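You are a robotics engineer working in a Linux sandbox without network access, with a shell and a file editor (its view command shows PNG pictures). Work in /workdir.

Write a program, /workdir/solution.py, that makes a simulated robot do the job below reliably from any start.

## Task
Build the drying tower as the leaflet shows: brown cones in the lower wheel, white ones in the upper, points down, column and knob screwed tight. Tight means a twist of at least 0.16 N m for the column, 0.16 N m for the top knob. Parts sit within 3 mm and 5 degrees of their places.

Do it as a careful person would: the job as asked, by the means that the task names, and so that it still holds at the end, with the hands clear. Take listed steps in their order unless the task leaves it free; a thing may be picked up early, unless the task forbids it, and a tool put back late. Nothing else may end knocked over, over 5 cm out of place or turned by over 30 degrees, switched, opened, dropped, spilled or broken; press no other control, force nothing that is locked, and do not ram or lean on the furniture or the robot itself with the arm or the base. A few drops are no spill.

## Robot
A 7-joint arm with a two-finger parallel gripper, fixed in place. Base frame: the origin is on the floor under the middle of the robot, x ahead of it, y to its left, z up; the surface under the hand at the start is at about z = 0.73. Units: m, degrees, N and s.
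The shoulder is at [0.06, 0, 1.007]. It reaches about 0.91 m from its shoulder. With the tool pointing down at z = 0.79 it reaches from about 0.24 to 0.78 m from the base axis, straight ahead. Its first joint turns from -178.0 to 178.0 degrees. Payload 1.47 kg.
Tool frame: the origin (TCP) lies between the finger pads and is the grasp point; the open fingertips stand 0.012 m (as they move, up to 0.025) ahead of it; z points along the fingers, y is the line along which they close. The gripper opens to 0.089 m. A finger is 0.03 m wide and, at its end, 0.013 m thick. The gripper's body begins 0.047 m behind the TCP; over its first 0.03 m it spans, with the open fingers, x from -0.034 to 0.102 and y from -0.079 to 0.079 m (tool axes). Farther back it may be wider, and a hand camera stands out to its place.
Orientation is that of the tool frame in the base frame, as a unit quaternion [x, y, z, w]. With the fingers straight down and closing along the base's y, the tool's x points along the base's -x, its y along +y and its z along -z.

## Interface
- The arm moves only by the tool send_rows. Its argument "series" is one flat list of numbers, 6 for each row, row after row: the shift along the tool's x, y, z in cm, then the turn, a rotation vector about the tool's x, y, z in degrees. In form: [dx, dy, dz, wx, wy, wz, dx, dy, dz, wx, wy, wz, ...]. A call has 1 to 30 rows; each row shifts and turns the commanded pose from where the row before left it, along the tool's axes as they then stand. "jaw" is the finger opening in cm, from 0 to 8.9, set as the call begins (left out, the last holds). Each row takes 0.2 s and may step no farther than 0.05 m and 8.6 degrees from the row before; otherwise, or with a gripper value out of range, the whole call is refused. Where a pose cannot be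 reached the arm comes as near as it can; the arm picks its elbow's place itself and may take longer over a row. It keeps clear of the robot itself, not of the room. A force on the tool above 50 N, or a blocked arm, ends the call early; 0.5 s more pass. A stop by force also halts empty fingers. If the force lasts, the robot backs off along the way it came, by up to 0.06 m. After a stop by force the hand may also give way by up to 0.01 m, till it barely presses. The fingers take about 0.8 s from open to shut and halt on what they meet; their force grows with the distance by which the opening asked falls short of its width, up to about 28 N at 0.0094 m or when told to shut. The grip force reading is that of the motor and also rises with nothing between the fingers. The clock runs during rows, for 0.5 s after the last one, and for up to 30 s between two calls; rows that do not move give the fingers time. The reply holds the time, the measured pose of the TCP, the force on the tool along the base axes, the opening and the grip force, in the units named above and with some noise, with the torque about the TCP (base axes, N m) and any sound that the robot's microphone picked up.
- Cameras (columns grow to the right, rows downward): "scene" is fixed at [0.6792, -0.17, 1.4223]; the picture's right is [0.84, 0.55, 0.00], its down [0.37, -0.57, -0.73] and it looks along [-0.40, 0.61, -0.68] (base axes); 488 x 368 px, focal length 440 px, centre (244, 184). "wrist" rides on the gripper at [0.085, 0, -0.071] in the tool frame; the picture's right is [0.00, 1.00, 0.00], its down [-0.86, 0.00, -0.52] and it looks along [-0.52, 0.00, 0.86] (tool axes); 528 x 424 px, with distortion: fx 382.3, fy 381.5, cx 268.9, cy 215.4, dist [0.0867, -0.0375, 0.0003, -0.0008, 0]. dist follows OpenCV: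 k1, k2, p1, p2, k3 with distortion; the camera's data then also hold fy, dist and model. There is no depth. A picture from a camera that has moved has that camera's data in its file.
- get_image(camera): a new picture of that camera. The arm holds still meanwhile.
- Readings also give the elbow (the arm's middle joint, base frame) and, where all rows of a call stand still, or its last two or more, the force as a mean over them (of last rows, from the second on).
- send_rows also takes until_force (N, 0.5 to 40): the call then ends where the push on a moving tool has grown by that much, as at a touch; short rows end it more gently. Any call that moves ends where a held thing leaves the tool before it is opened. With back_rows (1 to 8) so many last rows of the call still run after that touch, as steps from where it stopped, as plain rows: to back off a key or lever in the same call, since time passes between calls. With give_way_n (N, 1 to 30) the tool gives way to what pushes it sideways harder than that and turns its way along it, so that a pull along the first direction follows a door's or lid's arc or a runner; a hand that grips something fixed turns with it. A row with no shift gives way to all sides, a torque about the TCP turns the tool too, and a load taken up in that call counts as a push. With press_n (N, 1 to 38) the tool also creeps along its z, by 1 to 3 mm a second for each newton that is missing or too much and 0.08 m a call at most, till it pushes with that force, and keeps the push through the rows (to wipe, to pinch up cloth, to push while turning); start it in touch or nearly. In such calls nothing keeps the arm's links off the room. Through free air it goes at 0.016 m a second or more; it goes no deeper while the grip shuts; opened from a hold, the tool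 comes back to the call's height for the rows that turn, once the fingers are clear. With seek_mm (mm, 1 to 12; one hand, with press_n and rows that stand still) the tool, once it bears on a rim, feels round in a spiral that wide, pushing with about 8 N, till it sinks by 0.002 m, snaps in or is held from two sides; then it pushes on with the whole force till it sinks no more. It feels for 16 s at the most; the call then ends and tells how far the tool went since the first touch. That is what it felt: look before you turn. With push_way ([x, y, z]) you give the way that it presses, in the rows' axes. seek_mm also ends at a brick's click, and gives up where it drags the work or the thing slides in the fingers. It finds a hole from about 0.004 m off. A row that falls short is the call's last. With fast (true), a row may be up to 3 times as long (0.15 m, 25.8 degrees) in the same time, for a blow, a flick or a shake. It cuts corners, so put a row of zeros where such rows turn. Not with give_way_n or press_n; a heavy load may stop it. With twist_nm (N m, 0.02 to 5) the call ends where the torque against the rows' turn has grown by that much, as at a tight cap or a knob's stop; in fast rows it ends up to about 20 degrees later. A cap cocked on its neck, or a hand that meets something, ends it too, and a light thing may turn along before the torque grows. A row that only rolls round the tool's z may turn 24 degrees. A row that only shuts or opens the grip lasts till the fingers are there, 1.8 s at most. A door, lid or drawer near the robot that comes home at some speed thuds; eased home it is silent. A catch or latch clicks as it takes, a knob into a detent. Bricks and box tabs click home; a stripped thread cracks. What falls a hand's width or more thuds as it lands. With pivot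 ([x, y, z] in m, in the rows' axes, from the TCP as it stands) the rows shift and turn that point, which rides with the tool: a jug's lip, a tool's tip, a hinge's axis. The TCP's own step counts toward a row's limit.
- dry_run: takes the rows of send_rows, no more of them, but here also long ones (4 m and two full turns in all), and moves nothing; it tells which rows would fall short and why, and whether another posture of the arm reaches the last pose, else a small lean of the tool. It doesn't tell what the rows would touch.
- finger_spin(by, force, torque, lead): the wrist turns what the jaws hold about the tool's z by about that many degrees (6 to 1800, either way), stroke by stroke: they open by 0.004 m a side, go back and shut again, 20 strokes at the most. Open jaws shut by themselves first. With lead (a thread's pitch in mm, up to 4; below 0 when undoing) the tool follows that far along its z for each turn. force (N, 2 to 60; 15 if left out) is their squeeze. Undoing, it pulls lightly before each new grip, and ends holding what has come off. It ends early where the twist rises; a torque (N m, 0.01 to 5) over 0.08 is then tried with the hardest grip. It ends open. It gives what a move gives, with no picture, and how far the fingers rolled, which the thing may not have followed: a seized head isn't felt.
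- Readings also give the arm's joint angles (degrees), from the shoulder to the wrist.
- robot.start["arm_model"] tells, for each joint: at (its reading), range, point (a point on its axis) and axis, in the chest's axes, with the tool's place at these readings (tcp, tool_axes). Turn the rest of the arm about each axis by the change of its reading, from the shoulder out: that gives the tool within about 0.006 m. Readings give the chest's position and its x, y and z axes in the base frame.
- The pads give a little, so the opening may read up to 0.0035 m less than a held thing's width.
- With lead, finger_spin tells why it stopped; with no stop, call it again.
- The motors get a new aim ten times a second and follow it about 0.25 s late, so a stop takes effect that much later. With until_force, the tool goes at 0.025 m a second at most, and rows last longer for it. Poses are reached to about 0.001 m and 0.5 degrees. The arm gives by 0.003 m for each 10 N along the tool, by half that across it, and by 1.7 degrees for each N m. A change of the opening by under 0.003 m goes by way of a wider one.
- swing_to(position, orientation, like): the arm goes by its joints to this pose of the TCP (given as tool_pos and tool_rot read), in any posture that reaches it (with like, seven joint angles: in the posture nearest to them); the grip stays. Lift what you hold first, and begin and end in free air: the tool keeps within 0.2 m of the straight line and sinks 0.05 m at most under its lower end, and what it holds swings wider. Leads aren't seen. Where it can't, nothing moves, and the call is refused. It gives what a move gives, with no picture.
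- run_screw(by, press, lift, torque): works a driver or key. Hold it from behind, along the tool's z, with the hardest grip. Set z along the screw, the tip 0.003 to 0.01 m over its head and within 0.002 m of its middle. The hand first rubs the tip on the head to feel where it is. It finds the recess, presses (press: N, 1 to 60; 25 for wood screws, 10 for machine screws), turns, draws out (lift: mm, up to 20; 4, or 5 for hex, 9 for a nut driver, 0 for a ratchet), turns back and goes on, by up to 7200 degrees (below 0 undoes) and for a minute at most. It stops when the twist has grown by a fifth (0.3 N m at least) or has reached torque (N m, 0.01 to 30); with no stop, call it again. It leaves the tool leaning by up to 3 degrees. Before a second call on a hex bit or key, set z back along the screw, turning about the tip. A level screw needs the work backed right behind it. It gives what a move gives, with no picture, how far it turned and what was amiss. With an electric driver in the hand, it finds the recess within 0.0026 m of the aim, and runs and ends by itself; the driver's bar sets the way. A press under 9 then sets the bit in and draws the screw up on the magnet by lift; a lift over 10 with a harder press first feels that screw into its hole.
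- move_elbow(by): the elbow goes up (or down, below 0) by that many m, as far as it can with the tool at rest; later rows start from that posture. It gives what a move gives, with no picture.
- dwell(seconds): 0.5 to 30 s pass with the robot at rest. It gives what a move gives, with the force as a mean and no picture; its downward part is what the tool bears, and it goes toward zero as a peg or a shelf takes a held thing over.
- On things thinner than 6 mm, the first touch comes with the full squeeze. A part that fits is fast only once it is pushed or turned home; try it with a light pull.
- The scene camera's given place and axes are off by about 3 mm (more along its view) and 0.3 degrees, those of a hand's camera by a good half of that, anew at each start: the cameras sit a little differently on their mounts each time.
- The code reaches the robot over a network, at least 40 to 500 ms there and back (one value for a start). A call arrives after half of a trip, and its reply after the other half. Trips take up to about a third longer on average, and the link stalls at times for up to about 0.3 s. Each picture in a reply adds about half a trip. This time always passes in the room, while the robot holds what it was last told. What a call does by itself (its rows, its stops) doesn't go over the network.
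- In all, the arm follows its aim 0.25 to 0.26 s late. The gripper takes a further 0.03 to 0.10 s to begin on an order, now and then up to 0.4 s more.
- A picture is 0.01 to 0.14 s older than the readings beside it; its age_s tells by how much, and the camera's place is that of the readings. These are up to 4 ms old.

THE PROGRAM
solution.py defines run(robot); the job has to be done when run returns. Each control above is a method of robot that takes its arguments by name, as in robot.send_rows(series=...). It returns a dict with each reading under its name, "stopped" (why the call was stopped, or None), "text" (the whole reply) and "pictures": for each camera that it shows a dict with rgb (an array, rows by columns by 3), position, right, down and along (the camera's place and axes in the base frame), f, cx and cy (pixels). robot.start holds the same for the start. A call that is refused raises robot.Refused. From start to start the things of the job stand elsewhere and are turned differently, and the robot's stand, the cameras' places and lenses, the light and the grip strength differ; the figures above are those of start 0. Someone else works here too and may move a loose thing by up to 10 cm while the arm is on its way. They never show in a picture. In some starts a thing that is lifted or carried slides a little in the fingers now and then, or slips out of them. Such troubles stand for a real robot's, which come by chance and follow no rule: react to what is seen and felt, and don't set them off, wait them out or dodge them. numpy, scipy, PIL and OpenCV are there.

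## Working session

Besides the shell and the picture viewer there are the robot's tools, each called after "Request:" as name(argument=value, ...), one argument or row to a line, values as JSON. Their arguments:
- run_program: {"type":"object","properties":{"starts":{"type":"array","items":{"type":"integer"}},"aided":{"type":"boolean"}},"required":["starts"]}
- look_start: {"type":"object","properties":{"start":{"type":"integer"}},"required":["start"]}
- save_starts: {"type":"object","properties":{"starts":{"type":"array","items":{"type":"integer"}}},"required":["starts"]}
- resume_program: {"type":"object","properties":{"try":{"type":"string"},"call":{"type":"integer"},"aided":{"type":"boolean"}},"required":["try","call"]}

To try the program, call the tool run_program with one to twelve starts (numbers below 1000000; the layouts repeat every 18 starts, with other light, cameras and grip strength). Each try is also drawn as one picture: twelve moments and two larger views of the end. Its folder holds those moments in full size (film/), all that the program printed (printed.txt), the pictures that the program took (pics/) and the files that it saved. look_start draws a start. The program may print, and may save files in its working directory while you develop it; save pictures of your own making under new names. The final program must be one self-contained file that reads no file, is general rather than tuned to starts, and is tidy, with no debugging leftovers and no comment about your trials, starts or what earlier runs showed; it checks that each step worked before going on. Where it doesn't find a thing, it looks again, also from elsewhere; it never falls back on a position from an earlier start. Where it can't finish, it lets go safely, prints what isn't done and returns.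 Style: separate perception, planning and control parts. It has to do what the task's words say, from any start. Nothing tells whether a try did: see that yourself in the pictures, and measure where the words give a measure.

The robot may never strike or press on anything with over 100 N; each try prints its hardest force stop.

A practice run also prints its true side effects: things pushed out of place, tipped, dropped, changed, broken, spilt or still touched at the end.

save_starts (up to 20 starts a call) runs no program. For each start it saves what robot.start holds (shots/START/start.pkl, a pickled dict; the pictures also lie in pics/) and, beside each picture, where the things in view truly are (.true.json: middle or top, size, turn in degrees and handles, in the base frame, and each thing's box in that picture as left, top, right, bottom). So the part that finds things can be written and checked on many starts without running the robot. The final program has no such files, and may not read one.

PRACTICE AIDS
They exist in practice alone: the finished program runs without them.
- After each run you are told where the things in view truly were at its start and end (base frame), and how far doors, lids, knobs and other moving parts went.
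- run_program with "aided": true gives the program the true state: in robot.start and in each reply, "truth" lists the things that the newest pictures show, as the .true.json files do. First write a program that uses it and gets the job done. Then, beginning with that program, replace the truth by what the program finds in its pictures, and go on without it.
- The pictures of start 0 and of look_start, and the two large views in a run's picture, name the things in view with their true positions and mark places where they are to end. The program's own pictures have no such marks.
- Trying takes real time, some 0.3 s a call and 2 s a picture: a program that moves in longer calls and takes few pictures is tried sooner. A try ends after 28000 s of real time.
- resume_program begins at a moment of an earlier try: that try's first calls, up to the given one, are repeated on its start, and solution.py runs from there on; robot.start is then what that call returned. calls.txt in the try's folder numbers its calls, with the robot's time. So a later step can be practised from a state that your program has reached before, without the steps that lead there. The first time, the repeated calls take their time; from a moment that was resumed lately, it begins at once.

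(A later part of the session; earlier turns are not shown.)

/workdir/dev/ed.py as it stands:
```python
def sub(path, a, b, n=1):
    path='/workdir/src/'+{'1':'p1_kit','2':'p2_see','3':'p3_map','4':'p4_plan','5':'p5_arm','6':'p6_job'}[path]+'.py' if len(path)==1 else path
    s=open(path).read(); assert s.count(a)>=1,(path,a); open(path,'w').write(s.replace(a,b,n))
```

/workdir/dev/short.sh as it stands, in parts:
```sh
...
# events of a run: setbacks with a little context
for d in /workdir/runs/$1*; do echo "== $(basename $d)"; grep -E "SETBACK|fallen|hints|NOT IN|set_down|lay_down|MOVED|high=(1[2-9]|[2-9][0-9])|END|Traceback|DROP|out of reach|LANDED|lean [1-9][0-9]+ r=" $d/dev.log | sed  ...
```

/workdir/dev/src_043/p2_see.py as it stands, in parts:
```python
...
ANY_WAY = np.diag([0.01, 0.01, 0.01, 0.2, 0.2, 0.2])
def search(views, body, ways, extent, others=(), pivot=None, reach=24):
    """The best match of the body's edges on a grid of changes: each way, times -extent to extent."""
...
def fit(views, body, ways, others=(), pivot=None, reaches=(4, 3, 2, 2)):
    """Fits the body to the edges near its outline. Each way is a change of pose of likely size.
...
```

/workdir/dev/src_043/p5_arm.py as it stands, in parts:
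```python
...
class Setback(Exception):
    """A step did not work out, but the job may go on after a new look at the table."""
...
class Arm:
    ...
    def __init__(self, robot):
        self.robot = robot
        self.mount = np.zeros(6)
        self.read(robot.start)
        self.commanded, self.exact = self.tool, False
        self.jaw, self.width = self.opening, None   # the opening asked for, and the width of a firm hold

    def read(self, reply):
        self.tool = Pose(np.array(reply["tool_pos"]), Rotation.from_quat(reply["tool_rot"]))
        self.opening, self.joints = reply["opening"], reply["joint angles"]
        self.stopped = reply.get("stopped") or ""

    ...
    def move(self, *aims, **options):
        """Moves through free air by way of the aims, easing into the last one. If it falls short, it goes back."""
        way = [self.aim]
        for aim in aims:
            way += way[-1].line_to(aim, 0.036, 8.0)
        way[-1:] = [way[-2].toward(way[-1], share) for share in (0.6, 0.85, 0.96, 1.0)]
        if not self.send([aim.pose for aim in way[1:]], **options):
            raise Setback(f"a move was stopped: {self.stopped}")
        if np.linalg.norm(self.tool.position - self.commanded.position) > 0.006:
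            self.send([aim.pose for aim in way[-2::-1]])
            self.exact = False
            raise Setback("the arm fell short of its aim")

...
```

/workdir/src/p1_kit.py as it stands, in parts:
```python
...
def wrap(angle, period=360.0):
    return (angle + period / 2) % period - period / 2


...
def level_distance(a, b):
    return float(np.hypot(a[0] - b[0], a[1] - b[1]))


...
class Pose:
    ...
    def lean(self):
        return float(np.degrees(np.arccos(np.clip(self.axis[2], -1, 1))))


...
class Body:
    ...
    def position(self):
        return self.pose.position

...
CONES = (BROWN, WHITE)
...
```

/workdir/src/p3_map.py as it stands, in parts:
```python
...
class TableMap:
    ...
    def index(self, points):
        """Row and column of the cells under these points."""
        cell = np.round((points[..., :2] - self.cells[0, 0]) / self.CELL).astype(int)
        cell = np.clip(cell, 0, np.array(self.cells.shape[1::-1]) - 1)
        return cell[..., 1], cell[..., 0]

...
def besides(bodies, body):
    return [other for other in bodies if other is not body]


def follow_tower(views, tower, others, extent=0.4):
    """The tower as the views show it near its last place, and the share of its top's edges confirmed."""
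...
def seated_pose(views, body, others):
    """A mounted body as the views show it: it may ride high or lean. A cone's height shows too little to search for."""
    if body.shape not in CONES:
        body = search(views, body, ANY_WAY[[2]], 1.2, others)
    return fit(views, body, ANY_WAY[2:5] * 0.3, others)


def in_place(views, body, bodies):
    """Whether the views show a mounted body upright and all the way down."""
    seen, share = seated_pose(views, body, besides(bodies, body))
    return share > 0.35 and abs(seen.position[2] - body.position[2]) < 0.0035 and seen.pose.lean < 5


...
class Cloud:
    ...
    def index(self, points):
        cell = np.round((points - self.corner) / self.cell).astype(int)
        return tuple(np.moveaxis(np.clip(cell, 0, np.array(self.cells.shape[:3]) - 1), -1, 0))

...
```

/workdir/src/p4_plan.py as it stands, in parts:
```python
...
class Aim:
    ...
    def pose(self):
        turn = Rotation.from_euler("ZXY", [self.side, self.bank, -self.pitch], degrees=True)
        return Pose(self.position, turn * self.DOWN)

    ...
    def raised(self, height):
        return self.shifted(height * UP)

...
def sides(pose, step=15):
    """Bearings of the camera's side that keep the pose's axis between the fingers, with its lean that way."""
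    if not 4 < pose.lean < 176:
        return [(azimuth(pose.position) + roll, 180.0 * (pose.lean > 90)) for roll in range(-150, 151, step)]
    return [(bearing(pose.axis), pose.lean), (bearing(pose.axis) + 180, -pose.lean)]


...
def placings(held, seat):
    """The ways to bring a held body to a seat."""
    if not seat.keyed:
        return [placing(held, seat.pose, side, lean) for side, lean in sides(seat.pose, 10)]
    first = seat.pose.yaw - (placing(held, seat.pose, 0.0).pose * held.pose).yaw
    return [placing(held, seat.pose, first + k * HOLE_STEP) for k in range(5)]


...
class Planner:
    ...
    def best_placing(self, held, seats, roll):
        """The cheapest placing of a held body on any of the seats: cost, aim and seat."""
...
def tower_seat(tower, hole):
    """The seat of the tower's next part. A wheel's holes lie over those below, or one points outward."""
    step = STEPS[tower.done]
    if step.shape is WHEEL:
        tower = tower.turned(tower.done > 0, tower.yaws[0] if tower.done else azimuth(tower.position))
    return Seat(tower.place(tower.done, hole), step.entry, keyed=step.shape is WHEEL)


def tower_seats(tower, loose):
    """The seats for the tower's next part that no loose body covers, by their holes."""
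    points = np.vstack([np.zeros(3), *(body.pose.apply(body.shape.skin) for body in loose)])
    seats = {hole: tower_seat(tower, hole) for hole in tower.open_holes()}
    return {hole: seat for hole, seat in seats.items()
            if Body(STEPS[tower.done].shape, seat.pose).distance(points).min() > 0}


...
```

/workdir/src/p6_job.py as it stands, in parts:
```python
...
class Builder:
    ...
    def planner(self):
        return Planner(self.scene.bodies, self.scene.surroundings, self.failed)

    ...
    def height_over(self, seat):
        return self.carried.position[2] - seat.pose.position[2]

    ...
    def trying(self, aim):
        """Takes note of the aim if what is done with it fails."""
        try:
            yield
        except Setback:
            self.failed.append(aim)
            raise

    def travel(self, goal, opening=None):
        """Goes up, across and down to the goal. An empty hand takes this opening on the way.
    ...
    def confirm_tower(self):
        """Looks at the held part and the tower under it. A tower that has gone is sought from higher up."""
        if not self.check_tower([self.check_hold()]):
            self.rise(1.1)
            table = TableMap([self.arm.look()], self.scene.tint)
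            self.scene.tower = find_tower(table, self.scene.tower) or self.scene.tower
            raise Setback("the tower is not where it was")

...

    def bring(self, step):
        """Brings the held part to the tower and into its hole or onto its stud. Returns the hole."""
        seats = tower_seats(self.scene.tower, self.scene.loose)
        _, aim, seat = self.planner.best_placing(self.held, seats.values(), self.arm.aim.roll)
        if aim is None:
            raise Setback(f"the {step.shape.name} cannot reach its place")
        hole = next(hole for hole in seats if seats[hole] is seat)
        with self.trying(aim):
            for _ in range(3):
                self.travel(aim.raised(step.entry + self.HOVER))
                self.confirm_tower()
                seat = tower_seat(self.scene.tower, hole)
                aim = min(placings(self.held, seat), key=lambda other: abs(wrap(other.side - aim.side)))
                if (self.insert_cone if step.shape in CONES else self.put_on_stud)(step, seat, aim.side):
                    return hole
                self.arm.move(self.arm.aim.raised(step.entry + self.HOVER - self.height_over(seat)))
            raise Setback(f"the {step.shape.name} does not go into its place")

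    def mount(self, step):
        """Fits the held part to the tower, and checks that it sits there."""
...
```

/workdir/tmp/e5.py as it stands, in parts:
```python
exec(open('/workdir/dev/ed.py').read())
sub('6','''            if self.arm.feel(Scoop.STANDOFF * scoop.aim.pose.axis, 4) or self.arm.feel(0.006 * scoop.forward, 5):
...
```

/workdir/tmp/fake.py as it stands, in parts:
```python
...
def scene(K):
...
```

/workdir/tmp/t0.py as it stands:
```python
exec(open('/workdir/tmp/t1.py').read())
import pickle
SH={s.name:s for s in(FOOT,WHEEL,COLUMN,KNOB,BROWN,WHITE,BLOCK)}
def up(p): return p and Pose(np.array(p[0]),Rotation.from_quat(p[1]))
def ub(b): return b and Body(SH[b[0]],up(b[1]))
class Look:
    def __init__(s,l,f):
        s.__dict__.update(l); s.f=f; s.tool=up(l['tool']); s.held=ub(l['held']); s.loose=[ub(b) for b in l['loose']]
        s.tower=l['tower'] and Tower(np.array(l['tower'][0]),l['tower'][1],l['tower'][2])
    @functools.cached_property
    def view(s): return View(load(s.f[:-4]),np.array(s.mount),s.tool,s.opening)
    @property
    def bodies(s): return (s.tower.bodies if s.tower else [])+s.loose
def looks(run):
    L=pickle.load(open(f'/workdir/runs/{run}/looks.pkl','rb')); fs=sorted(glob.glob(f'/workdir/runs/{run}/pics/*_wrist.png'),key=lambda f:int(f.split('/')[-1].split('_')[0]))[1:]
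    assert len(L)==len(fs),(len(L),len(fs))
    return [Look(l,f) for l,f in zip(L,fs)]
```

```bash
cd /workdir && grep -E "SETBACK|DROP|seated white|final_check" runs/031_start44/dev.log | cut -c1-130 | tail -22; echo; grep -h -E "seated (white|brown)" runs/03[0-7]*/dev.log runs/04[356]*/dev.log | grep -o -E "lean 0.0/[0-9]+$" | sort | uniq -c | sort -k3 | head -12
```

```text
  seated white cone share 0.79 dz 0.9 lean 0.7 err [-1.2 -0.   0. ] lean 0.0/0
  seated white cone share 0.80 dz 0.5 lean 0.6 err [-1.   0.2  0. ] lean 0.0/0
  seated white cone share 0.88 dz -2.3 lean 2.1 err [-0.2  0.4  0. ] lean 0.0/0
  seated white cone share 0.98 dz 1.5 lean 0.3 err [0.3 0.1 0. ] lean 0.0/0
  seated white cone share 0.98 dz 1.1 lean 0.7 err [0.1 0.1 0. ] lean 0.0/0
#338 t=960.2 cpu=130 final_check  J=[36, 14, 13, 96, -4, 70, 43]
  seated white cone share 0.91 dz 1.3 lean 0.2 err [-0.9  0.2  0. ] lean 0.0/0
  seated white cone share 0.86 dz 1.5 lean 0.5 err [-0.3  0.2  0. ] lean 0.0/0
  seated white cone share 0.62 dz 0.0 lean 2.6 err [-3.4  0.1  0. ] lean 0.0/4
  seated white cone share 0.86 dz 1.4 lean 0.6 err [0.1 0.5 0. ] lean 0.0/0
  seated white cone share 0.84 dz 1.1 lean 0.6 err [ 0.  -0.1  0. ] lean 0.0/0

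   1073 lean 0.0/0
      1 lean 0.0/21
      1 lean 0.0/3
     11 lean 0.0/4
      6 lean 0.0/5
      5 lean 0.0/88
```

```bash
cd /workdir && cat > tmp/s1.py <<'EOF'
exec(open('/workdir/tmp/t0.py').read())
import collections
def seated2(views, body, others):
    body = search(views, body, ANY_WAY[3:5], 0.5, others)
    return fit(views, body, ANY_WAY[2:5] * 0.3, others)
res=collections.defaultdict(list); tt=[]
for run in sorted(glob.glob('/workdir/runs/046*'))+['/workdir/runs/031_start44']+sorted(glob.glob('/workdir/runs/03[45]*'))[:12]:
    try: L=looks(run.split('/')[-1])
    except Exception as e: print(run,'skip'); continue
    idx=[i for i,l in enumerate(L) if l.tag[-1]=='inspect' and l.tag[-2] in('check_cones','final_check')][::4]
    for i in idx:
        ls=L[i:i+4]; views=[l.view for l in ls]; l=ls[0]
        T,sh=follow_tower(views,l.tower,l.loose)
        if sh<.45: T=l.tower
        tr=[t for x in ls for t in (x.truth or []) if 'cone' in t['name'] and 'wheel' not in t['name']]
        for c in T.cones:
            if not tr: continue
            t=min(tr,key=lambda t:np.linalg.norm(np.array(t['centre'])-c.middle))
            oth=besides(T.bodies+l.loose,c)
            a,sa=seated_pose(views,c,oth); t0=time.time(); b,sb=seated2(views,c,oth); tt.append(time.time()-t0)
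            tilt=t['tilt'] if np.linalg.norm(np.array(t['centre'])-c.middle)<.008 else 99
            res[c.shape.name,tilt].append((a.pose.lean,sa,b.pose.lean,sb,1e3*(b.position-c.position)[2]))
        for x in ls: del x.__dict__['view']
for k in sorted(res):
    r=np.array(res[k]); np.set_printoptions(precision=2)
    print(k,len(r),'min',r.min(0),'max',r.max(0))
print(np.mean(tt))
EOF
python tmp/s1.py
```

```text
('brown cone', 0) 116 min [0.05 0.73 0.05 0.73 0.06] max [1.03 0.95 1.03 0.95 1.5 ]
('brown cone', 4) 10 min [0.71 0.21 3.01 0.79 0.75] max [3.81 0.88 4.83 0.9  1.57]
('brown cone', 5) 5 min [0.44 0.33 3.92 0.62 0.94] max [3.49 0.71 4.58 0.9  1.61]
('brown cone', 99) 9 min [ 0.2   0.12  0.79  0.14 -2.32] max [2.25 0.19 7.91 0.24 0.65]
('white cone', 0) 54 min [ 0.15  0.54  0.14  0.55 -0.27] max [1.6  0.94 1.62 0.94 1.8 ]
('white cone', 4) 1 min [2.62 0.62 3.59 0.73 1.55] max [2.62 0.62 3.59 0.73 1.55]
0.16662258490537984
```

```bash
cd /workdir && python - <<'EOF'
exec(open('/workdir/dev/ed.py').read())
sub('3','''    """A mounted body as the views show it: it may ride high or lean. A cone's height shows too little to search for."""
    if body.shape not in CONES:
        body = search(views, body, ANY_WAY[[2]], 1.2, others)
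''','''    """A mounted body as the views show it: it may ride high or lean.

    A cone's height shows too little to search for, and its lean only from several sides.
    """
    if body.shape not in CONES:
        body = search(views, body, ANY_WAY[[2]], 1.2, others)
    elif len(views) > 1:
        body = search(views, body, ANY_WAY[3:5], 0.5, others)
''')
sub('3','''    """Whether the views show a mounted body upright and all the way down."""
    seen, share = seated_pose(views, body, besides(bodies, body))
    return share > 0.35 and abs(seen.position[2] - body.position[2]) < 0.0035 and seen.pose.lean < 5
''','''    """Whether the views show a mounted body upright and all the way down. A cone must not lean on its hole's rim."""
    seen, share = seated_pose(views, body, besides(bodies, body))
    upright = seen.pose.lean < (2.6 if body.shape in CONES else 5.0)
    return share > 0.35 and abs(seen.position[2] - body.position[2]) < 0.0035 and upright
''')
sub('5','''            self.exact = False
            raise Setback("the arm fell short''','''            self.commanded, self.exact = self.tool, False
            raise Setback("the arm fell short''')
sub('6','''    def bring(self, step):
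        """Brings the held part to the tower and into its hole or onto its stud. Returns the hole."""
        seats = tower_seats(self.scene.tower, self.scene.loose)
        _, aim, seat = self.planner.best_placing(self.held, seats.values(), self.arm.aim.roll)
        if aim is None:
            raise Setback(f"the {step.shape.name} cannot reach its place")
        hole = next(hole for hole in seats if seats[hole] is seat)
        with self.trying(aim):
''','''    def approach(self, step):
        """Carries the held part to over its best seat, and to another if the wheel below has turned since.

        Returns the hole and the aim that puts the part there.
        """
        for _ in range(3):
            seats = tower_seats(self.scene.tower, self.scene.loose)
            _, aim, seat = self.planner.best_placing(self.held, seats.values(), self.arm.aim.roll)
            if aim is None:
                break
            hole = next(hole for hole in seats if seats[hole] is seat)
            with self.trying(aim):
                self.travel(aim.raised(step.entry + self.HOVER))
                self.confirm_tower()
            if level_distance(tower_seat(self.scene.tower, hole).pose.position, seat.pose.position) < 0.008:
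                return hole, aim
        raise Setback(f"the {step.shape.name} cannot reach its place")

    def bring(self, step):
        """Brings the held part to the tower and into its hole or onto its stud. Returns the hole."""
        hole, aim = self.approach(step)
        with self.trying(aim):
''')
EOF
sed -n '/def bring/,/def mount/p' src/p6_job.py
```

```text
    def bring(self, step):
        """Brings the held part to the tower and into its hole or onto its stud. Returns the hole."""
        hole, aim = self.approach(step)
        with self.trying(aim):
            for _ in range(3):
                self.travel(aim.raised(step.entry + self.HOVER))
                self.confirm_tower()
                seat = tower_seat(self.scene.tower, hole)
                aim = min(placings(self.held, seat), key=lambda other: abs(wrap(other.side - aim.side)))
                if (self.insert_cone if step.shape in CONES else self.put_on_stud)(step, seat, aim.side):
                    return hole
                self.arm.move(self.arm.aim.raised(step.entry + self.HOVER - self.height_over(seat)))
            raise Setback(f"the {step.shape.name} does not go into its place")

    def mount(self, step):
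```

```bash
cd /workdir && python - <<'EOF'
s=open('src/p6_job.py').read()
a=s.index('    def approach(self, step):'); b=s.index('    def mount(self, step):')
s=s[:a]+'''    def choose_seat(self, step):
        """The best hole for the held part, its seat, and the aim that puts the part there."""
        seats = tower_seats(self.scene.tower, self.scene.loose)
        _, aim, seat = self.planner.best_placing(self.held, seats.values(), self.arm.aim.roll)
        if aim is None:
            raise Setback(f"the {step.shape.name} cannot reach its place")
        return next(hole for hole in seats if seats[hole] is seat), seat, aim

    def bring(self, step):
        """Brings the held part to the tower and into its hole or onto its stud. Returns the hole.

        If the wheel below has turned since it was last seen, the seat is chosen anew.
        """
        hole, seat, aim = self.choose_seat(step)
        with self.trying(aim):
            for _ in range(3):
                self.travel(aim.raised(step.entry + self.HOVER))
                self.confirm_tower()
                expected, seat = seat, tower_seat(self.scene.tower, hole)
                if level_distance(seat.pose.position, expected.pose.position) > 0.008:
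                    hole, seat, aim = self.choose_seat(step)
                    continue
                aim = min(placings(self.held, seat), key=lambda other: abs(wrap(other.side - aim.side)))
                if (self.insert_cone if step.shape in CONES else self.put_on_stud)(step, seat, aim.side):
                    return hole
                self.arm.move(self.arm.aim.raised(step.entry + self.HOVER - self.height_over(seat)))
            raise Setback(f"the {step.shape.name} does not go into its place")

'''+s[b:]
open('src/p6_job.py','w').write(s)
EOF
awk 'length>120' src/*.py; sed -i 's/^SEED, MAXDROPS, KEEP = .*/SEED, MAXDROPS, KEEP = 7, 3, .1/; s/^CHANCE = .*/CHANCE = {"wheel": .1, "column": .4, "knob": .5, "brown cone": .15, "white cone": .2}/' dev/drops.py; ./build.sh dev/debug.py dev/drops.py; for s in 125 132 133; do echo "== $s"; grep -E "SETBACK|DROP step 7|END|push" runs/046_start$s/dev.log | sed -n '/DROP step 7/,$p' | sed -E "s/ J=[^]]*]$//; s/ t=[0-9.]+ cpu=[0-9]+//" | cut -c1-100 | grep -v -E "deliberate|enough"; done
```

```text
== 125
  DROP step 7 wheel(0.57@46 z208) lean 0 tower 0.077
#300 push 
  DROP step 7 wheel(0.57@45 z191) lean 0 tower 0.090
#437 !!! SETBACK a brown cone is out of its place
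END #564 t=1442.5 done=8 cpu=396
== 132
  DROP step 7 wheel(0.48@51 z206) lean 0 tower 0.026
#384 !!! SETBACK a brown cone is out of its place
#528 !!! SETBACK the brown cone is not where it was
  DROP step 7 wheel(0.49@58 z190) lean 0 tower 0.092
#881 !!! SETBACK the fingers did not close on the wheel's rim
END #998 t=2299.2 done=8 cpu=648
== 133
  DROP step 7 wheel(0.42@70 z192) lean 0 tower 0.089
#314 !!! SETBACK a brown cone is out of its place
  DROP step 7 wheel(0.38@68 z209) lean 0 tower 0.038
#475 !!! SETBACK a brown cone is out of its place
END #651 t=1737.7 done=8 cpu=408
```

Request:
run_program(
  starts=[141,142,143,144,145,146,147,148],
  aided=true,
)

```text
start 141: the program ran to its end; ended at 1489 s after 607 calls; force stops 0; side effects: none; picture: runs/047_start141/film.png
truly, at the start (base frame, m): tower foot middle [0.297, 0.327, 0.765], turned -42.0 degrees; cone wheel middle [0.191, 0.466, 0.75], turned -89.0 degrees; cone wheel middle [0.3, 0.669, 0.75], turned 13.0 degrees; brown cone middle [0.41, 0.44, 0.78], turned -50.0 degrees; brown cone middle [0.434, 0.41, 0.78], turned -50.0 degrees; brown cone middle [0.459, 0.381, 0.78], turned -50.0 degrees; brown cone middle [0.483, 0.352, 0.78], turned -50.0 degrees; brown cone middle [0.508, 0.323, 0.78], turned -50.0 degrees; white cone middle [0.444, 0.469, 0.78], turned -50.0 degrees; white cone middle [0.469, 0.44, 0.78], turned -50.0 degrees; white cone middle [0.493, 0.41, 0.78], turned -50.0 degrees; white cone middle [0.518, 0.381, 0.78], turned -50.0 degrees; white cone middle [0.542, 0.352, 0.78], turned -50.0 degrees; column middle [0.11, 0.72, 0.786], turned -61.0 degrees; top knob middle [0.411, 0.574, 0.741], turned -59.0 degrees
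truly, at the end (base frame, m): tower foot middle [0.297, 0.327, 0.765], turned -42.0 degrees; cone wheel middle [0.298, 0.327, 0.872], turned -84.0 degrees; cone wheel middle [0.298, 0.327, 0.77], turned -12.0 degrees; brown cone middle [0.302, 0.282, 0.795], turned 91.0 degrees; brown cone middle [0.342, 0.317, 0.795], turned -43.0 degrees; white cone middle [0.321, 0.367, 0.897], turned -46.0 degrees; white cone middle [0.256, 0.309, 0.897], turned -29.0 degrees; white cone middle [0.267, 0.361, 0.897], turned -67.0 degrees; white cone middle [0.303, 0.281, 0.897], turned -50.0 degrees; white cone middle [0.343, 0.318, 0.897], turned -98.0 degrees; top knob middle [0.297, 0.327, 0.904], turned -107.0 degrees; carrying block middle [0.476, 0.396, 0.745], turned -50.0 degrees
RESULT built

start 142: the program ran to its end; ended at 1293 s after 458 calls; force stops 0; side effects: none; picture: runs/047_start142/film.png
truly, at the start (base frame, m): tower foot middle [0.336, 0.023, 0.765], turned -173.0 degrees; cone wheel middle [0.411, 0.265, 0.75], turned 94.0 degrees; cone wheel middle [0.564, 0.319, 0.75], turned -7.0 degrees; brown cone middle [0.467, -0.055, 0.78], turned -88.0 degrees; brown cone middle [0.468, -0.093, 0.78], turned -88.0 degrees; brown cone middle [0.47, -0.131, 0.78], turned -88.0 degrees; brown cone middle [0.471, -0.169, 0.78], turned -88.0 degrees; brown cone middle [0.473, -0.207, 0.78], turned -88.0 degrees; white cone middle [0.512, -0.053, 0.78], turned -88.0 degrees; white cone middle [0.513, -0.091, 0.78], turned -88.0 degrees; white cone middle [0.515, -0.129, 0.78], turned -88.0 degrees; white cone middle [0.516, -0.167, 0.78], turned -88.0 degrees; white cone middle [0.518, -0.205, 0.78], turned -88.0 degrees; column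 middle [0.337, 0.404, 0.786], turned -106.0 degrees; top knob middle [0.585, -0.034, 0.741], turned -31.0 degrees; carrying block middle [0.492, -0.13, 0.745], turned -88.0 degrees
truly, at the end (base frame, m): tower foot middle [0.336, 0.023, 0.765], turned -173.0 degrees; cone wheel middle [0.336, 0.023, 0.872], turned 76.0 degrees; cone wheel middle [0.336, 0.023, 0.77], turned -69.0 degrees; brown cone middle [0.301, -0.006, 0.795], turned -141.0 degrees; brown cone middle [0.297, 0.049, 0.795], turned 11.0 degrees; brown cone middle [0.353, -0.019, 0.795], turned -113.0 degrees; brown cone middle [0.382, 0.025, 0.795], turned 3.0 degrees; white cone middle [0.348, 0.067, 0.897], turned -98.0 degrees; white cone middle [0.354, -0.019, 0.897], turned -61.0 degrees; white cone middle [0.298, 0.047, 0.897], turned -81.0 degrees; white cone middle [0.302, -0.008, 0.897], turned -59.0 degrees; white cone middle [0.382, 0.027, 0.897], turned -58.0 degrees; column middle [0.336, 0.023, 0.847], turned -136.0 degrees; top knob middle [0.336, 0.023, 0.904], turned -61.0 degrees; carrying block middle [0.492, -0.13, 0.745], turned -88.0 degrees
RESULT built

start 143: the program ran to its end; ended at 1903 s after 694 calls; force stops 0; side effects: none; picture: runs/047_start143/film.png
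truly, at the start (base frame, m): tower foot middle [0.391, 0.458, 0.765], turned -128.0 degrees; cone wheel middle [0.205, 0.575, 0.75], turned 47.0 degrees; cone wheel middle [0.276, 0.745, 0.75], turned -120.0 degrees; brown cone middle [0.43, 0.275, 0.78], turned -39.0 degrees; brown cone middle [0.46, 0.251, 0.78], turned -39.0 degrees; brown cone middle [0.489, 0.227, 0.78], turned -39.0 degrees; brown cone middle [0.519, 0.204, 0.78], turned -39.0 degrees; brown cone middle [0.549, 0.18, 0.78], turned -39.0 degrees; white cone middle [0.458, 0.31, 0.78], turned -39.0 degrees; white cone middle [0.488, 0.286, 0.78], turned -39.0 degrees; white cone middle [0.517, 0.262, 0.78], turned -39.0 degrees; white cone middle [0.547, 0.239, 0.78], turned -39.0 degrees; white cone middle [0.577, 0.215, 0.78], turned -39.0 degrees; column middle [0.033, 0.66, 0.786], turned -79.0 degrees; top knob middle [0.43, 0.582, 0.741], turned -152.0 degrees; carrying block middle [0.503, 0.245, 0.745], turned -39.0 degrees
truly, at the end (base frame, m): tower foot middle [0.391, 0.458, 0.765], turned -128.0 degrees; cone wheel middle [0.391, 0.458, 0.872], turned 56.0 degrees; cone wheel middle [0.391, 0.458, 0.77], turned -162.0 degrees; brown cone middle [0.434, 0.446, 0.795], turned -83.0 degrees; brown cone middle [0.348, 0.444, 0.795], turned 10.0 degrees; brown cone middle [0.391, 0.412, 0.795], turned -17.0 degrees; white cone middle [0.417, 0.496, 0.897], turned -37.0 degrees; white cone middle [0.435, 0.445, 0.897], turned 84.0 degrees; white cone middle [0.347, 0.442, 0.897], turned -14.0 degrees; white cone middle [0.362, 0.495, 0.897], turned -5.0 degrees; white cone middle [0.393, 0.412, 0.897], turned -89.0 degrees; top knob middle [0.391, 0.458, 0.904], turned -159.0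 degrees; carrying block middle [0.503, 0.244, 0.745], turned -39.0 degrees; leaflet middle [0.645, 0.709, 0.863], turned -40.0 degrees
RESULT built

start 144: the program ran to its end; ended at 1553 s after 569 calls; force stops 0; side effects: none; picture: runs/047_start144/film.png
truly, at the start (base frame, m): tower foot middle [0.254, 0.35, 0.765], turned -80.0 degrees; cone wheel middle [0.414, 0.527, 0.75], turned -33.0 degrees; cone wheel middle [0.229, 0.634, 0.75], turned -43.0 degrees; brown cone middle [0.431, 0.297, 0.78], turned -41.0 degrees; brown cone middle [0.46, 0.272, 0.78], turned -41.0 degrees; brown cone middle [0.489, 0.248, 0.78], turned -41.0 degrees; brown cone middle [0.517, 0.223, 0.78], turned -41.0 degrees; brown cone middle [0.546, 0.198, 0.78], turned -41.0 degrees; white cone middle [0.46, 0.331, 0.78], turned -41.0 degrees; white cone middle [0.489, 0.307, 0.78], turned -41.0 degrees; white cone middle [0.518, 0.282, 0.78], turned -41.0 degrees; white cone middle [0.547, 0.257, 0.78], turned -41.0 degrees; white cone middle [0.576, 0.233, 0.78], turned -41.0 degrees; column middle [0.031, 0.634, 0.786], turned -31.0 degrees; top knob middle [0.163, 0.55, 0.741], turned -73.0 degrees; carrying block middle [0.503, 0.265, 0.745], turned -41.0 degrees
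truly, at the end (base frame, m): tower foot middle [0.254, 0.35, 0.765], turned -80.0 degrees; cone wheel middle [0.254, 0.35, 0.872], turned 63.0 degrees; cone wheel middle [0.254, 0.35, 0.77], turned -82.0 degrees; brown cone middle [0.261, 0.304, 0.795], turned -138.0 degrees; brown cone middle [0.299, 0.342, 0.795], turned 83.0 degrees; brown cone middle [0.213, 0.33, 0.795], turned -28.0 degrees; white cone middle [0.262, 0.304, 0.897], turned 11.0 degrees; white cone middle [0.3, 0.343, 0.897], turned -1.0 degrees; white cone middle [0.222, 0.383, 0.897], turned -25.0 degrees; white cone middle [0.213, 0.329, 0.897], turned -23.0 degrees; white cone middle [0.275, 0.391, 0.897], turned -4.0 degrees; column middle [0.254, 0.35, 0.847], turned -65.0 degrees; top knob middle [0.254, 0.35, 0.904], turned -85.0 degrees; carrying block middle [0.503, 0.265, 0.745], turned -41.0 degrees
RESULT built

start 145: the program ran to its end; ended at 1740 s after 647 calls; force stops 0; side effects: none; picture: runs/047_start145/film.png
truly, at the start (base frame, m): tower foot middle [0.422, 0.397, 0.765], turned 44.0 degrees; cone wheel middle [0.186, 0.464, 0.75], turned -124.0 degrees; cone wheel middle [0.23, 0.728, 0.75], turned 163.0 degrees; brown cone middle [0.507, 0.267, 0.78], turned -22.0 degrees; brown cone middle [0.542, 0.252, 0.78], turned -22.0 degrees; brown cone middle [0.578, 0.238, 0.78], turned -22.0 degrees; brown cone middle [0.613, 0.224, 0.78], turned -22.0 degrees; brown cone middle [0.648, 0.209, 0.78], turned -22.0 degrees; white cone middle [0.524, 0.308, 0.78], turned -22.0 degrees; white cone middle [0.559, 0.294, 0.78], turned -22.0 degrees; white cone middle [0.595, 0.28, 0.78], turned -22.0 degrees; white cone middle [0.63,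 0.265, 0.78], turned -22.0 degrees; white cone middle [0.665, 0.251, 0.78], turned -22.0 degrees; column middle [0.287, 0.616, 0.786], turned -71.0 degrees; top knob middle [0.329, 0.248, 0.741], turned -8.0 degrees; carrying block middle [0.586, 0.259, 0.745], turned -22.0 degrees
truly, at the end (base frame, m): tower foot middle [0.422, 0.397, 0.765], turned 44.0 degrees; cone wheel middle [0.422, 0.397, 0.872], turned -172.0 degrees; cone wheel middle [0.421, 0.397, 0.77], turned 118.0 degrees; brown cone middle [0.415, 0.35, 0.795], turned 72.0 degrees; brown cone middle [0.375, 0.388, 0.795], turned 139.0 degrees; brown cone middle [0.399, 0.437, 0.795], turned 12.0 degrees; white cone middle [0.414, 0.351, 0.897], turned 59.0 degrees; white cone middle [0.462, 0.375, 0.897], turned -7.0 degrees; white cone middle [0.402, 0.438, 0.897], turned 26.0 degrees; white cone middle [0.376, 0.39, 0.897], turned 18.0 degrees; white cone middle [0.455, 0.428, 0.897], turned 46.0 degrees; column middle [0.422, 0.397, 0.847], turned -85.0 degrees; top knob middle [0.422, 0.397, 0.904], turned -176.0 degrees; leaflet middle [0.593, 0.594, 0.863], turned -34.0 degrees; carrying block middle [0.586, 0.258, 0.745], turned -22.0 degrees
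RESULT built

start 146: the program ran to its end; ended at 1281 s after 494 calls; force stops 0; side effects: none; picture: runs/047_start146/film.png
truly, at the start (base frame, m): tower foot middle [0.338, 0.488, 0.765], turned -110.0 degrees; cone wheel middle [0.08, 0.537, 0.75], turned -38.0 degrees; cone wheel middle [0.202, 0.658, 0.75], turned -136.0 degrees; brown cone middle [0.43, 0.361, 0.78], turned -59.0 degrees; brown cone middle [0.449, 0.328, 0.78], turned -59.0 degrees; brown cone middle [0.469, 0.295, 0.78], turned -59.0 degrees; brown cone middle [0.488, 0.263, 0.78], turned -59.0 degrees; brown cone middle [0.508, 0.23, 0.78], turned -59.0 degrees; white cone middle [0.468, 0.384, 0.78], turned -59.0 degrees; white cone middle [0.488, 0.351, 0.78], turned -59.0 degrees; white cone middle [0.507, 0.318, 0.78], turned -59.0 degrees; white cone middle [0.527, 0.286, 0.78], turned -59.0 degrees; white cone middle [0.546, 0.253, 0.78], turned -59.0 degrees; column middle [0.014, 0.742, 0.786], turned -34.0 degrees; top knob middle [0.42, 0.607, 0.741], turned 95.0 degrees; carrying block middle [0.488, 0.307, 0.745], turned -59.0 degrees
truly, at the end (base frame, m): tower foot middle [0.338, 0.488, 0.765], turned -110.0 degrees; cone wheel middle [0.338, 0.487, 0.872], turned -84.0 degrees; cone wheel middle [0.338, 0.488, 0.77], turned -157.0 degrees; brown cone middle [0.295, 0.47, 0.795], turned -77.0 degrees; brown cone middle [0.308, 0.523, 0.795], turned 40.0 degrees; white cone middle [0.361, 0.527, 0.897], turned -42.0 degrees; white cone middle [0.343, 0.441, 0.897], turned -36.0 degrees; white cone middle [0.383, 0.478, 0.897], turned -35.0 degrees; white cone middle [0.297, 0.468, 0.897], turned -17.0 degrees; white cone middle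 [0.307, 0.522, 0.897], turned -28.0 degrees; top knob middle [0.338, 0.488, 0.904], turned -36.0 degrees; carrying block middle [0.488, 0.307, 0.745], turned -59.0 degrees; leaflet middle [0.492, 0.774, 0.863], turned -46.0 degrees
RESULT built

start 147: the program ran to its end; ended at 1160 s after 421 calls; force stops 0; side effects: none; picture: runs/047_start147/film.png
truly, at the start (base frame, m): tower foot middle [0.138, 0.406, 0.765], turned 21.0 degrees; cone wheel middle [-0.03, 0.572, 0.75], turned -164.0 degrees; cone wheel middle [0.217, 0.752, 0.75], turned -132.0 degrees; brown cone middle [0.379, 0.39, 0.78], turned -61.0 degrees; brown cone middle [0.397, 0.356, 0.78], turned -61.0 degrees; brown cone middle [0.416, 0.323, 0.78], turned -61.0 degrees; brown cone middle [0.434, 0.29, 0.78], turned -61.0 degrees; brown cone middle [0.452, 0.257, 0.78], turned -61.0 degrees; white cone middle [0.418, 0.411, 0.78], turned -61.0 degrees; white cone middle [0.437, 0.378, 0.78], turned -61.0 degrees; white cone middle [0.455, 0.345, 0.78], turned -61.0 degrees; white cone middle [0.474, 0.312, 0.78], turned -61.0 degrees; white cone middle [0.492, 0.278, 0.78], turned -61.0 degrees; column middle [0.09, 0.639, 0.786], turned -30.0 degrees; top knob middle [0.202, 0.593, 0.741], turned -70.0 degrees; carrying block middle [0.435, 0.334, 0.745], turned -61.0 degrees
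truly, at the end (base frame, m): tower foot middle [0.138, 0.406, 0.765], turned 21.0 degrees; cone wheel middle [0.137, 0.405, 0.872], turned 156.0 degrees; cone wheel middle [0.137, 0.406, 0.77], turned 152.0 degrees; brown cone middle [0.145, 0.451, 0.795], turned -33.0 degrees; brown cone middle [0.096, 0.427, 0.795], turned 37.0 degrees; brown cone middle [0.157, 0.364, 0.795], turned -65.0 degrees; brown cone middle [0.184, 0.412, 0.795], turned -88.0 degrees; brown cone middle [0.104, 0.374, 0.795], turned -133.0 degrees; white cone middle [0.418, 0.411, 0.78], turned -61.0 degrees; white cone middle [0.437, 0.378, 0.78], turned -61.0 degrees; white cone middle [0.455, 0.345, 0.78], turned -61.0 degrees; white cone middle [0.473, 0.311, 0.78], turned -61.0 degrees; white cone middle [0.492, 0.278, 0.78], turned -61.0 degrees; column middle [0.138, 0.406, 0.847], turned -39.0 degrees; top knob middle [0.166, 0.482, 0.745], turned 26.0 degrees
RESULT the knob cannot be gripped where it is

start 148: the program ran to its end; ended at 1233 s after 426 calls; force stops 0; side effects: none; picture: runs/047_start148/film.png
truly, at the start (base frame, m): tower foot middle [0.441, 0.466, 0.765], turned 100.0 degrees; cone wheel middle [0.161, 0.589, 0.75], turned 156.0 degrees; cone wheel middle [0.349, 0.652, 0.75], turned 64.0 degrees; brown cone middle [0.53, 0.294, 0.78], turned -23.0 degrees; brown cone middle [0.565, 0.279, 0.78], turned -23.0 degrees; brown cone middle [0.6, 0.265, 0.78], turned -23.0 degrees; brown cone middle [0.635, 0.25, 0.78], turned -23.0 degrees; brown cone middle [0.67, 0.235, 0.78], turned -23.0 degrees; white cone middle [0.547, 0.336, 0.78], turned -23.0 degrees; white cone middle [0.582, 0.321, 0.78], turned -23.0 degrees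; white cone middle [0.617, 0.306, 0.78], turned -23.0 degrees; white cone middle [0.652, 0.292, 0.78], turned -23.0 degrees; white cone middle [0.687, 0.277, 0.78], turned -23.0 degrees; column middle [0.147, 0.732, 0.786], turned -46.0 degrees; top knob middle [0.271, 0.533, 0.741], turned 119.0 degrees
truly, at the end (base frame, m): tower foot middle [0.441, 0.466, 0.765], turned 100.0 degrees; cone wheel middle [0.44, 0.466, 0.872], turned 121.0 degrees; cone wheel middle [0.44, 0.466, 0.77], turned 52.0 degrees; brown cone middle [0.439, 0.42, 0.795], turned 70.0 degrees; brown cone middle [0.484, 0.45, 0.795], turned -26.0 degrees; brown cone middle [0.397, 0.454, 0.795], turned 16.0 degrees; white cone middle [0.437, 0.421, 0.897], turned -9.0 degrees; white cone middle [0.482, 0.449, 0.897], turned -4.0 degrees; white cone middle [0.417, 0.506, 0.897], turned 28.0 degrees; white cone middle [0.396, 0.456, 0.897], turned 29.0 degrees; white cone middle [0.47, 0.501, 0.897], turned 48.0 degrees; column middle [0.441, 0.466, 0.847], turned -102.0 degrees; top knob middle [0.441, 0.466, 0.904], turned 106.0 degrees; carrying block middle [0.608, 0.285, 0.745], turned -23.0 degrees; leaflet middle [0.574, 0.773, 0.863], turned -58.0 degrees
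RESULT built
```

```bash
cd /workdir && ls && ls src dev && wc -l src/*.py && awk 'length>120' src/*.py | head; cat build.sh; cat dev/short.sh
```

```text
__pycache__
build.sh
dev
dev.log
pics
runs
shots
solution.py
src
start0
tmp
dev:
around.py
base.py
candidate_038.py
debug.py
drops.py
ed.py
edges.py
ends.py
exp1.py
exp2.py
exp3.py
exp4.py
exp5.py
fallback_033.py
fallback_039.py
flips.py
main_data.py
mkstate.py
moves.py
short.sh
spy.py
src_039
src_043
state213.py
surveys.py
verify.py
wdrops.py

src:
p1_kit.py
p2_see.py
p3_map.py
p4_plan.py
p5_arm.py
p6_job.py
   346 src/p1_kit.py
   190 src/p2_see.py
   677 src/p3_map.py
   653 src/p4_plan.py
   130 src/p5_arm.py
   516 src/p6_job.py
  2512 total
#!/bin/bash
cd /workdir; cat src/p[1-9]*.py "$@" > solution.py; python -c "import ast;ast.parse(open('/workdir/solution.py').read())"
#!/bin/bash
# events of a run: setbacks with a little context
for d in /workdir/runs/$1*; do echo "== $(basename $d)"; grep -E "SETBACK|fallen|hints|NOT IN|set_down|lay_down|MOVED|high=(1[2-9]|[2-9][0-9])|END|Traceback|DROP|out of reach|LANDED|lean [1-9][0-9]+ r=" $d/dev.log | sed -E "s/ J=[^]]*]$//; s/ t=[0-9.]+ cpu=[0-9]+//" | cut -c1-230; done
```

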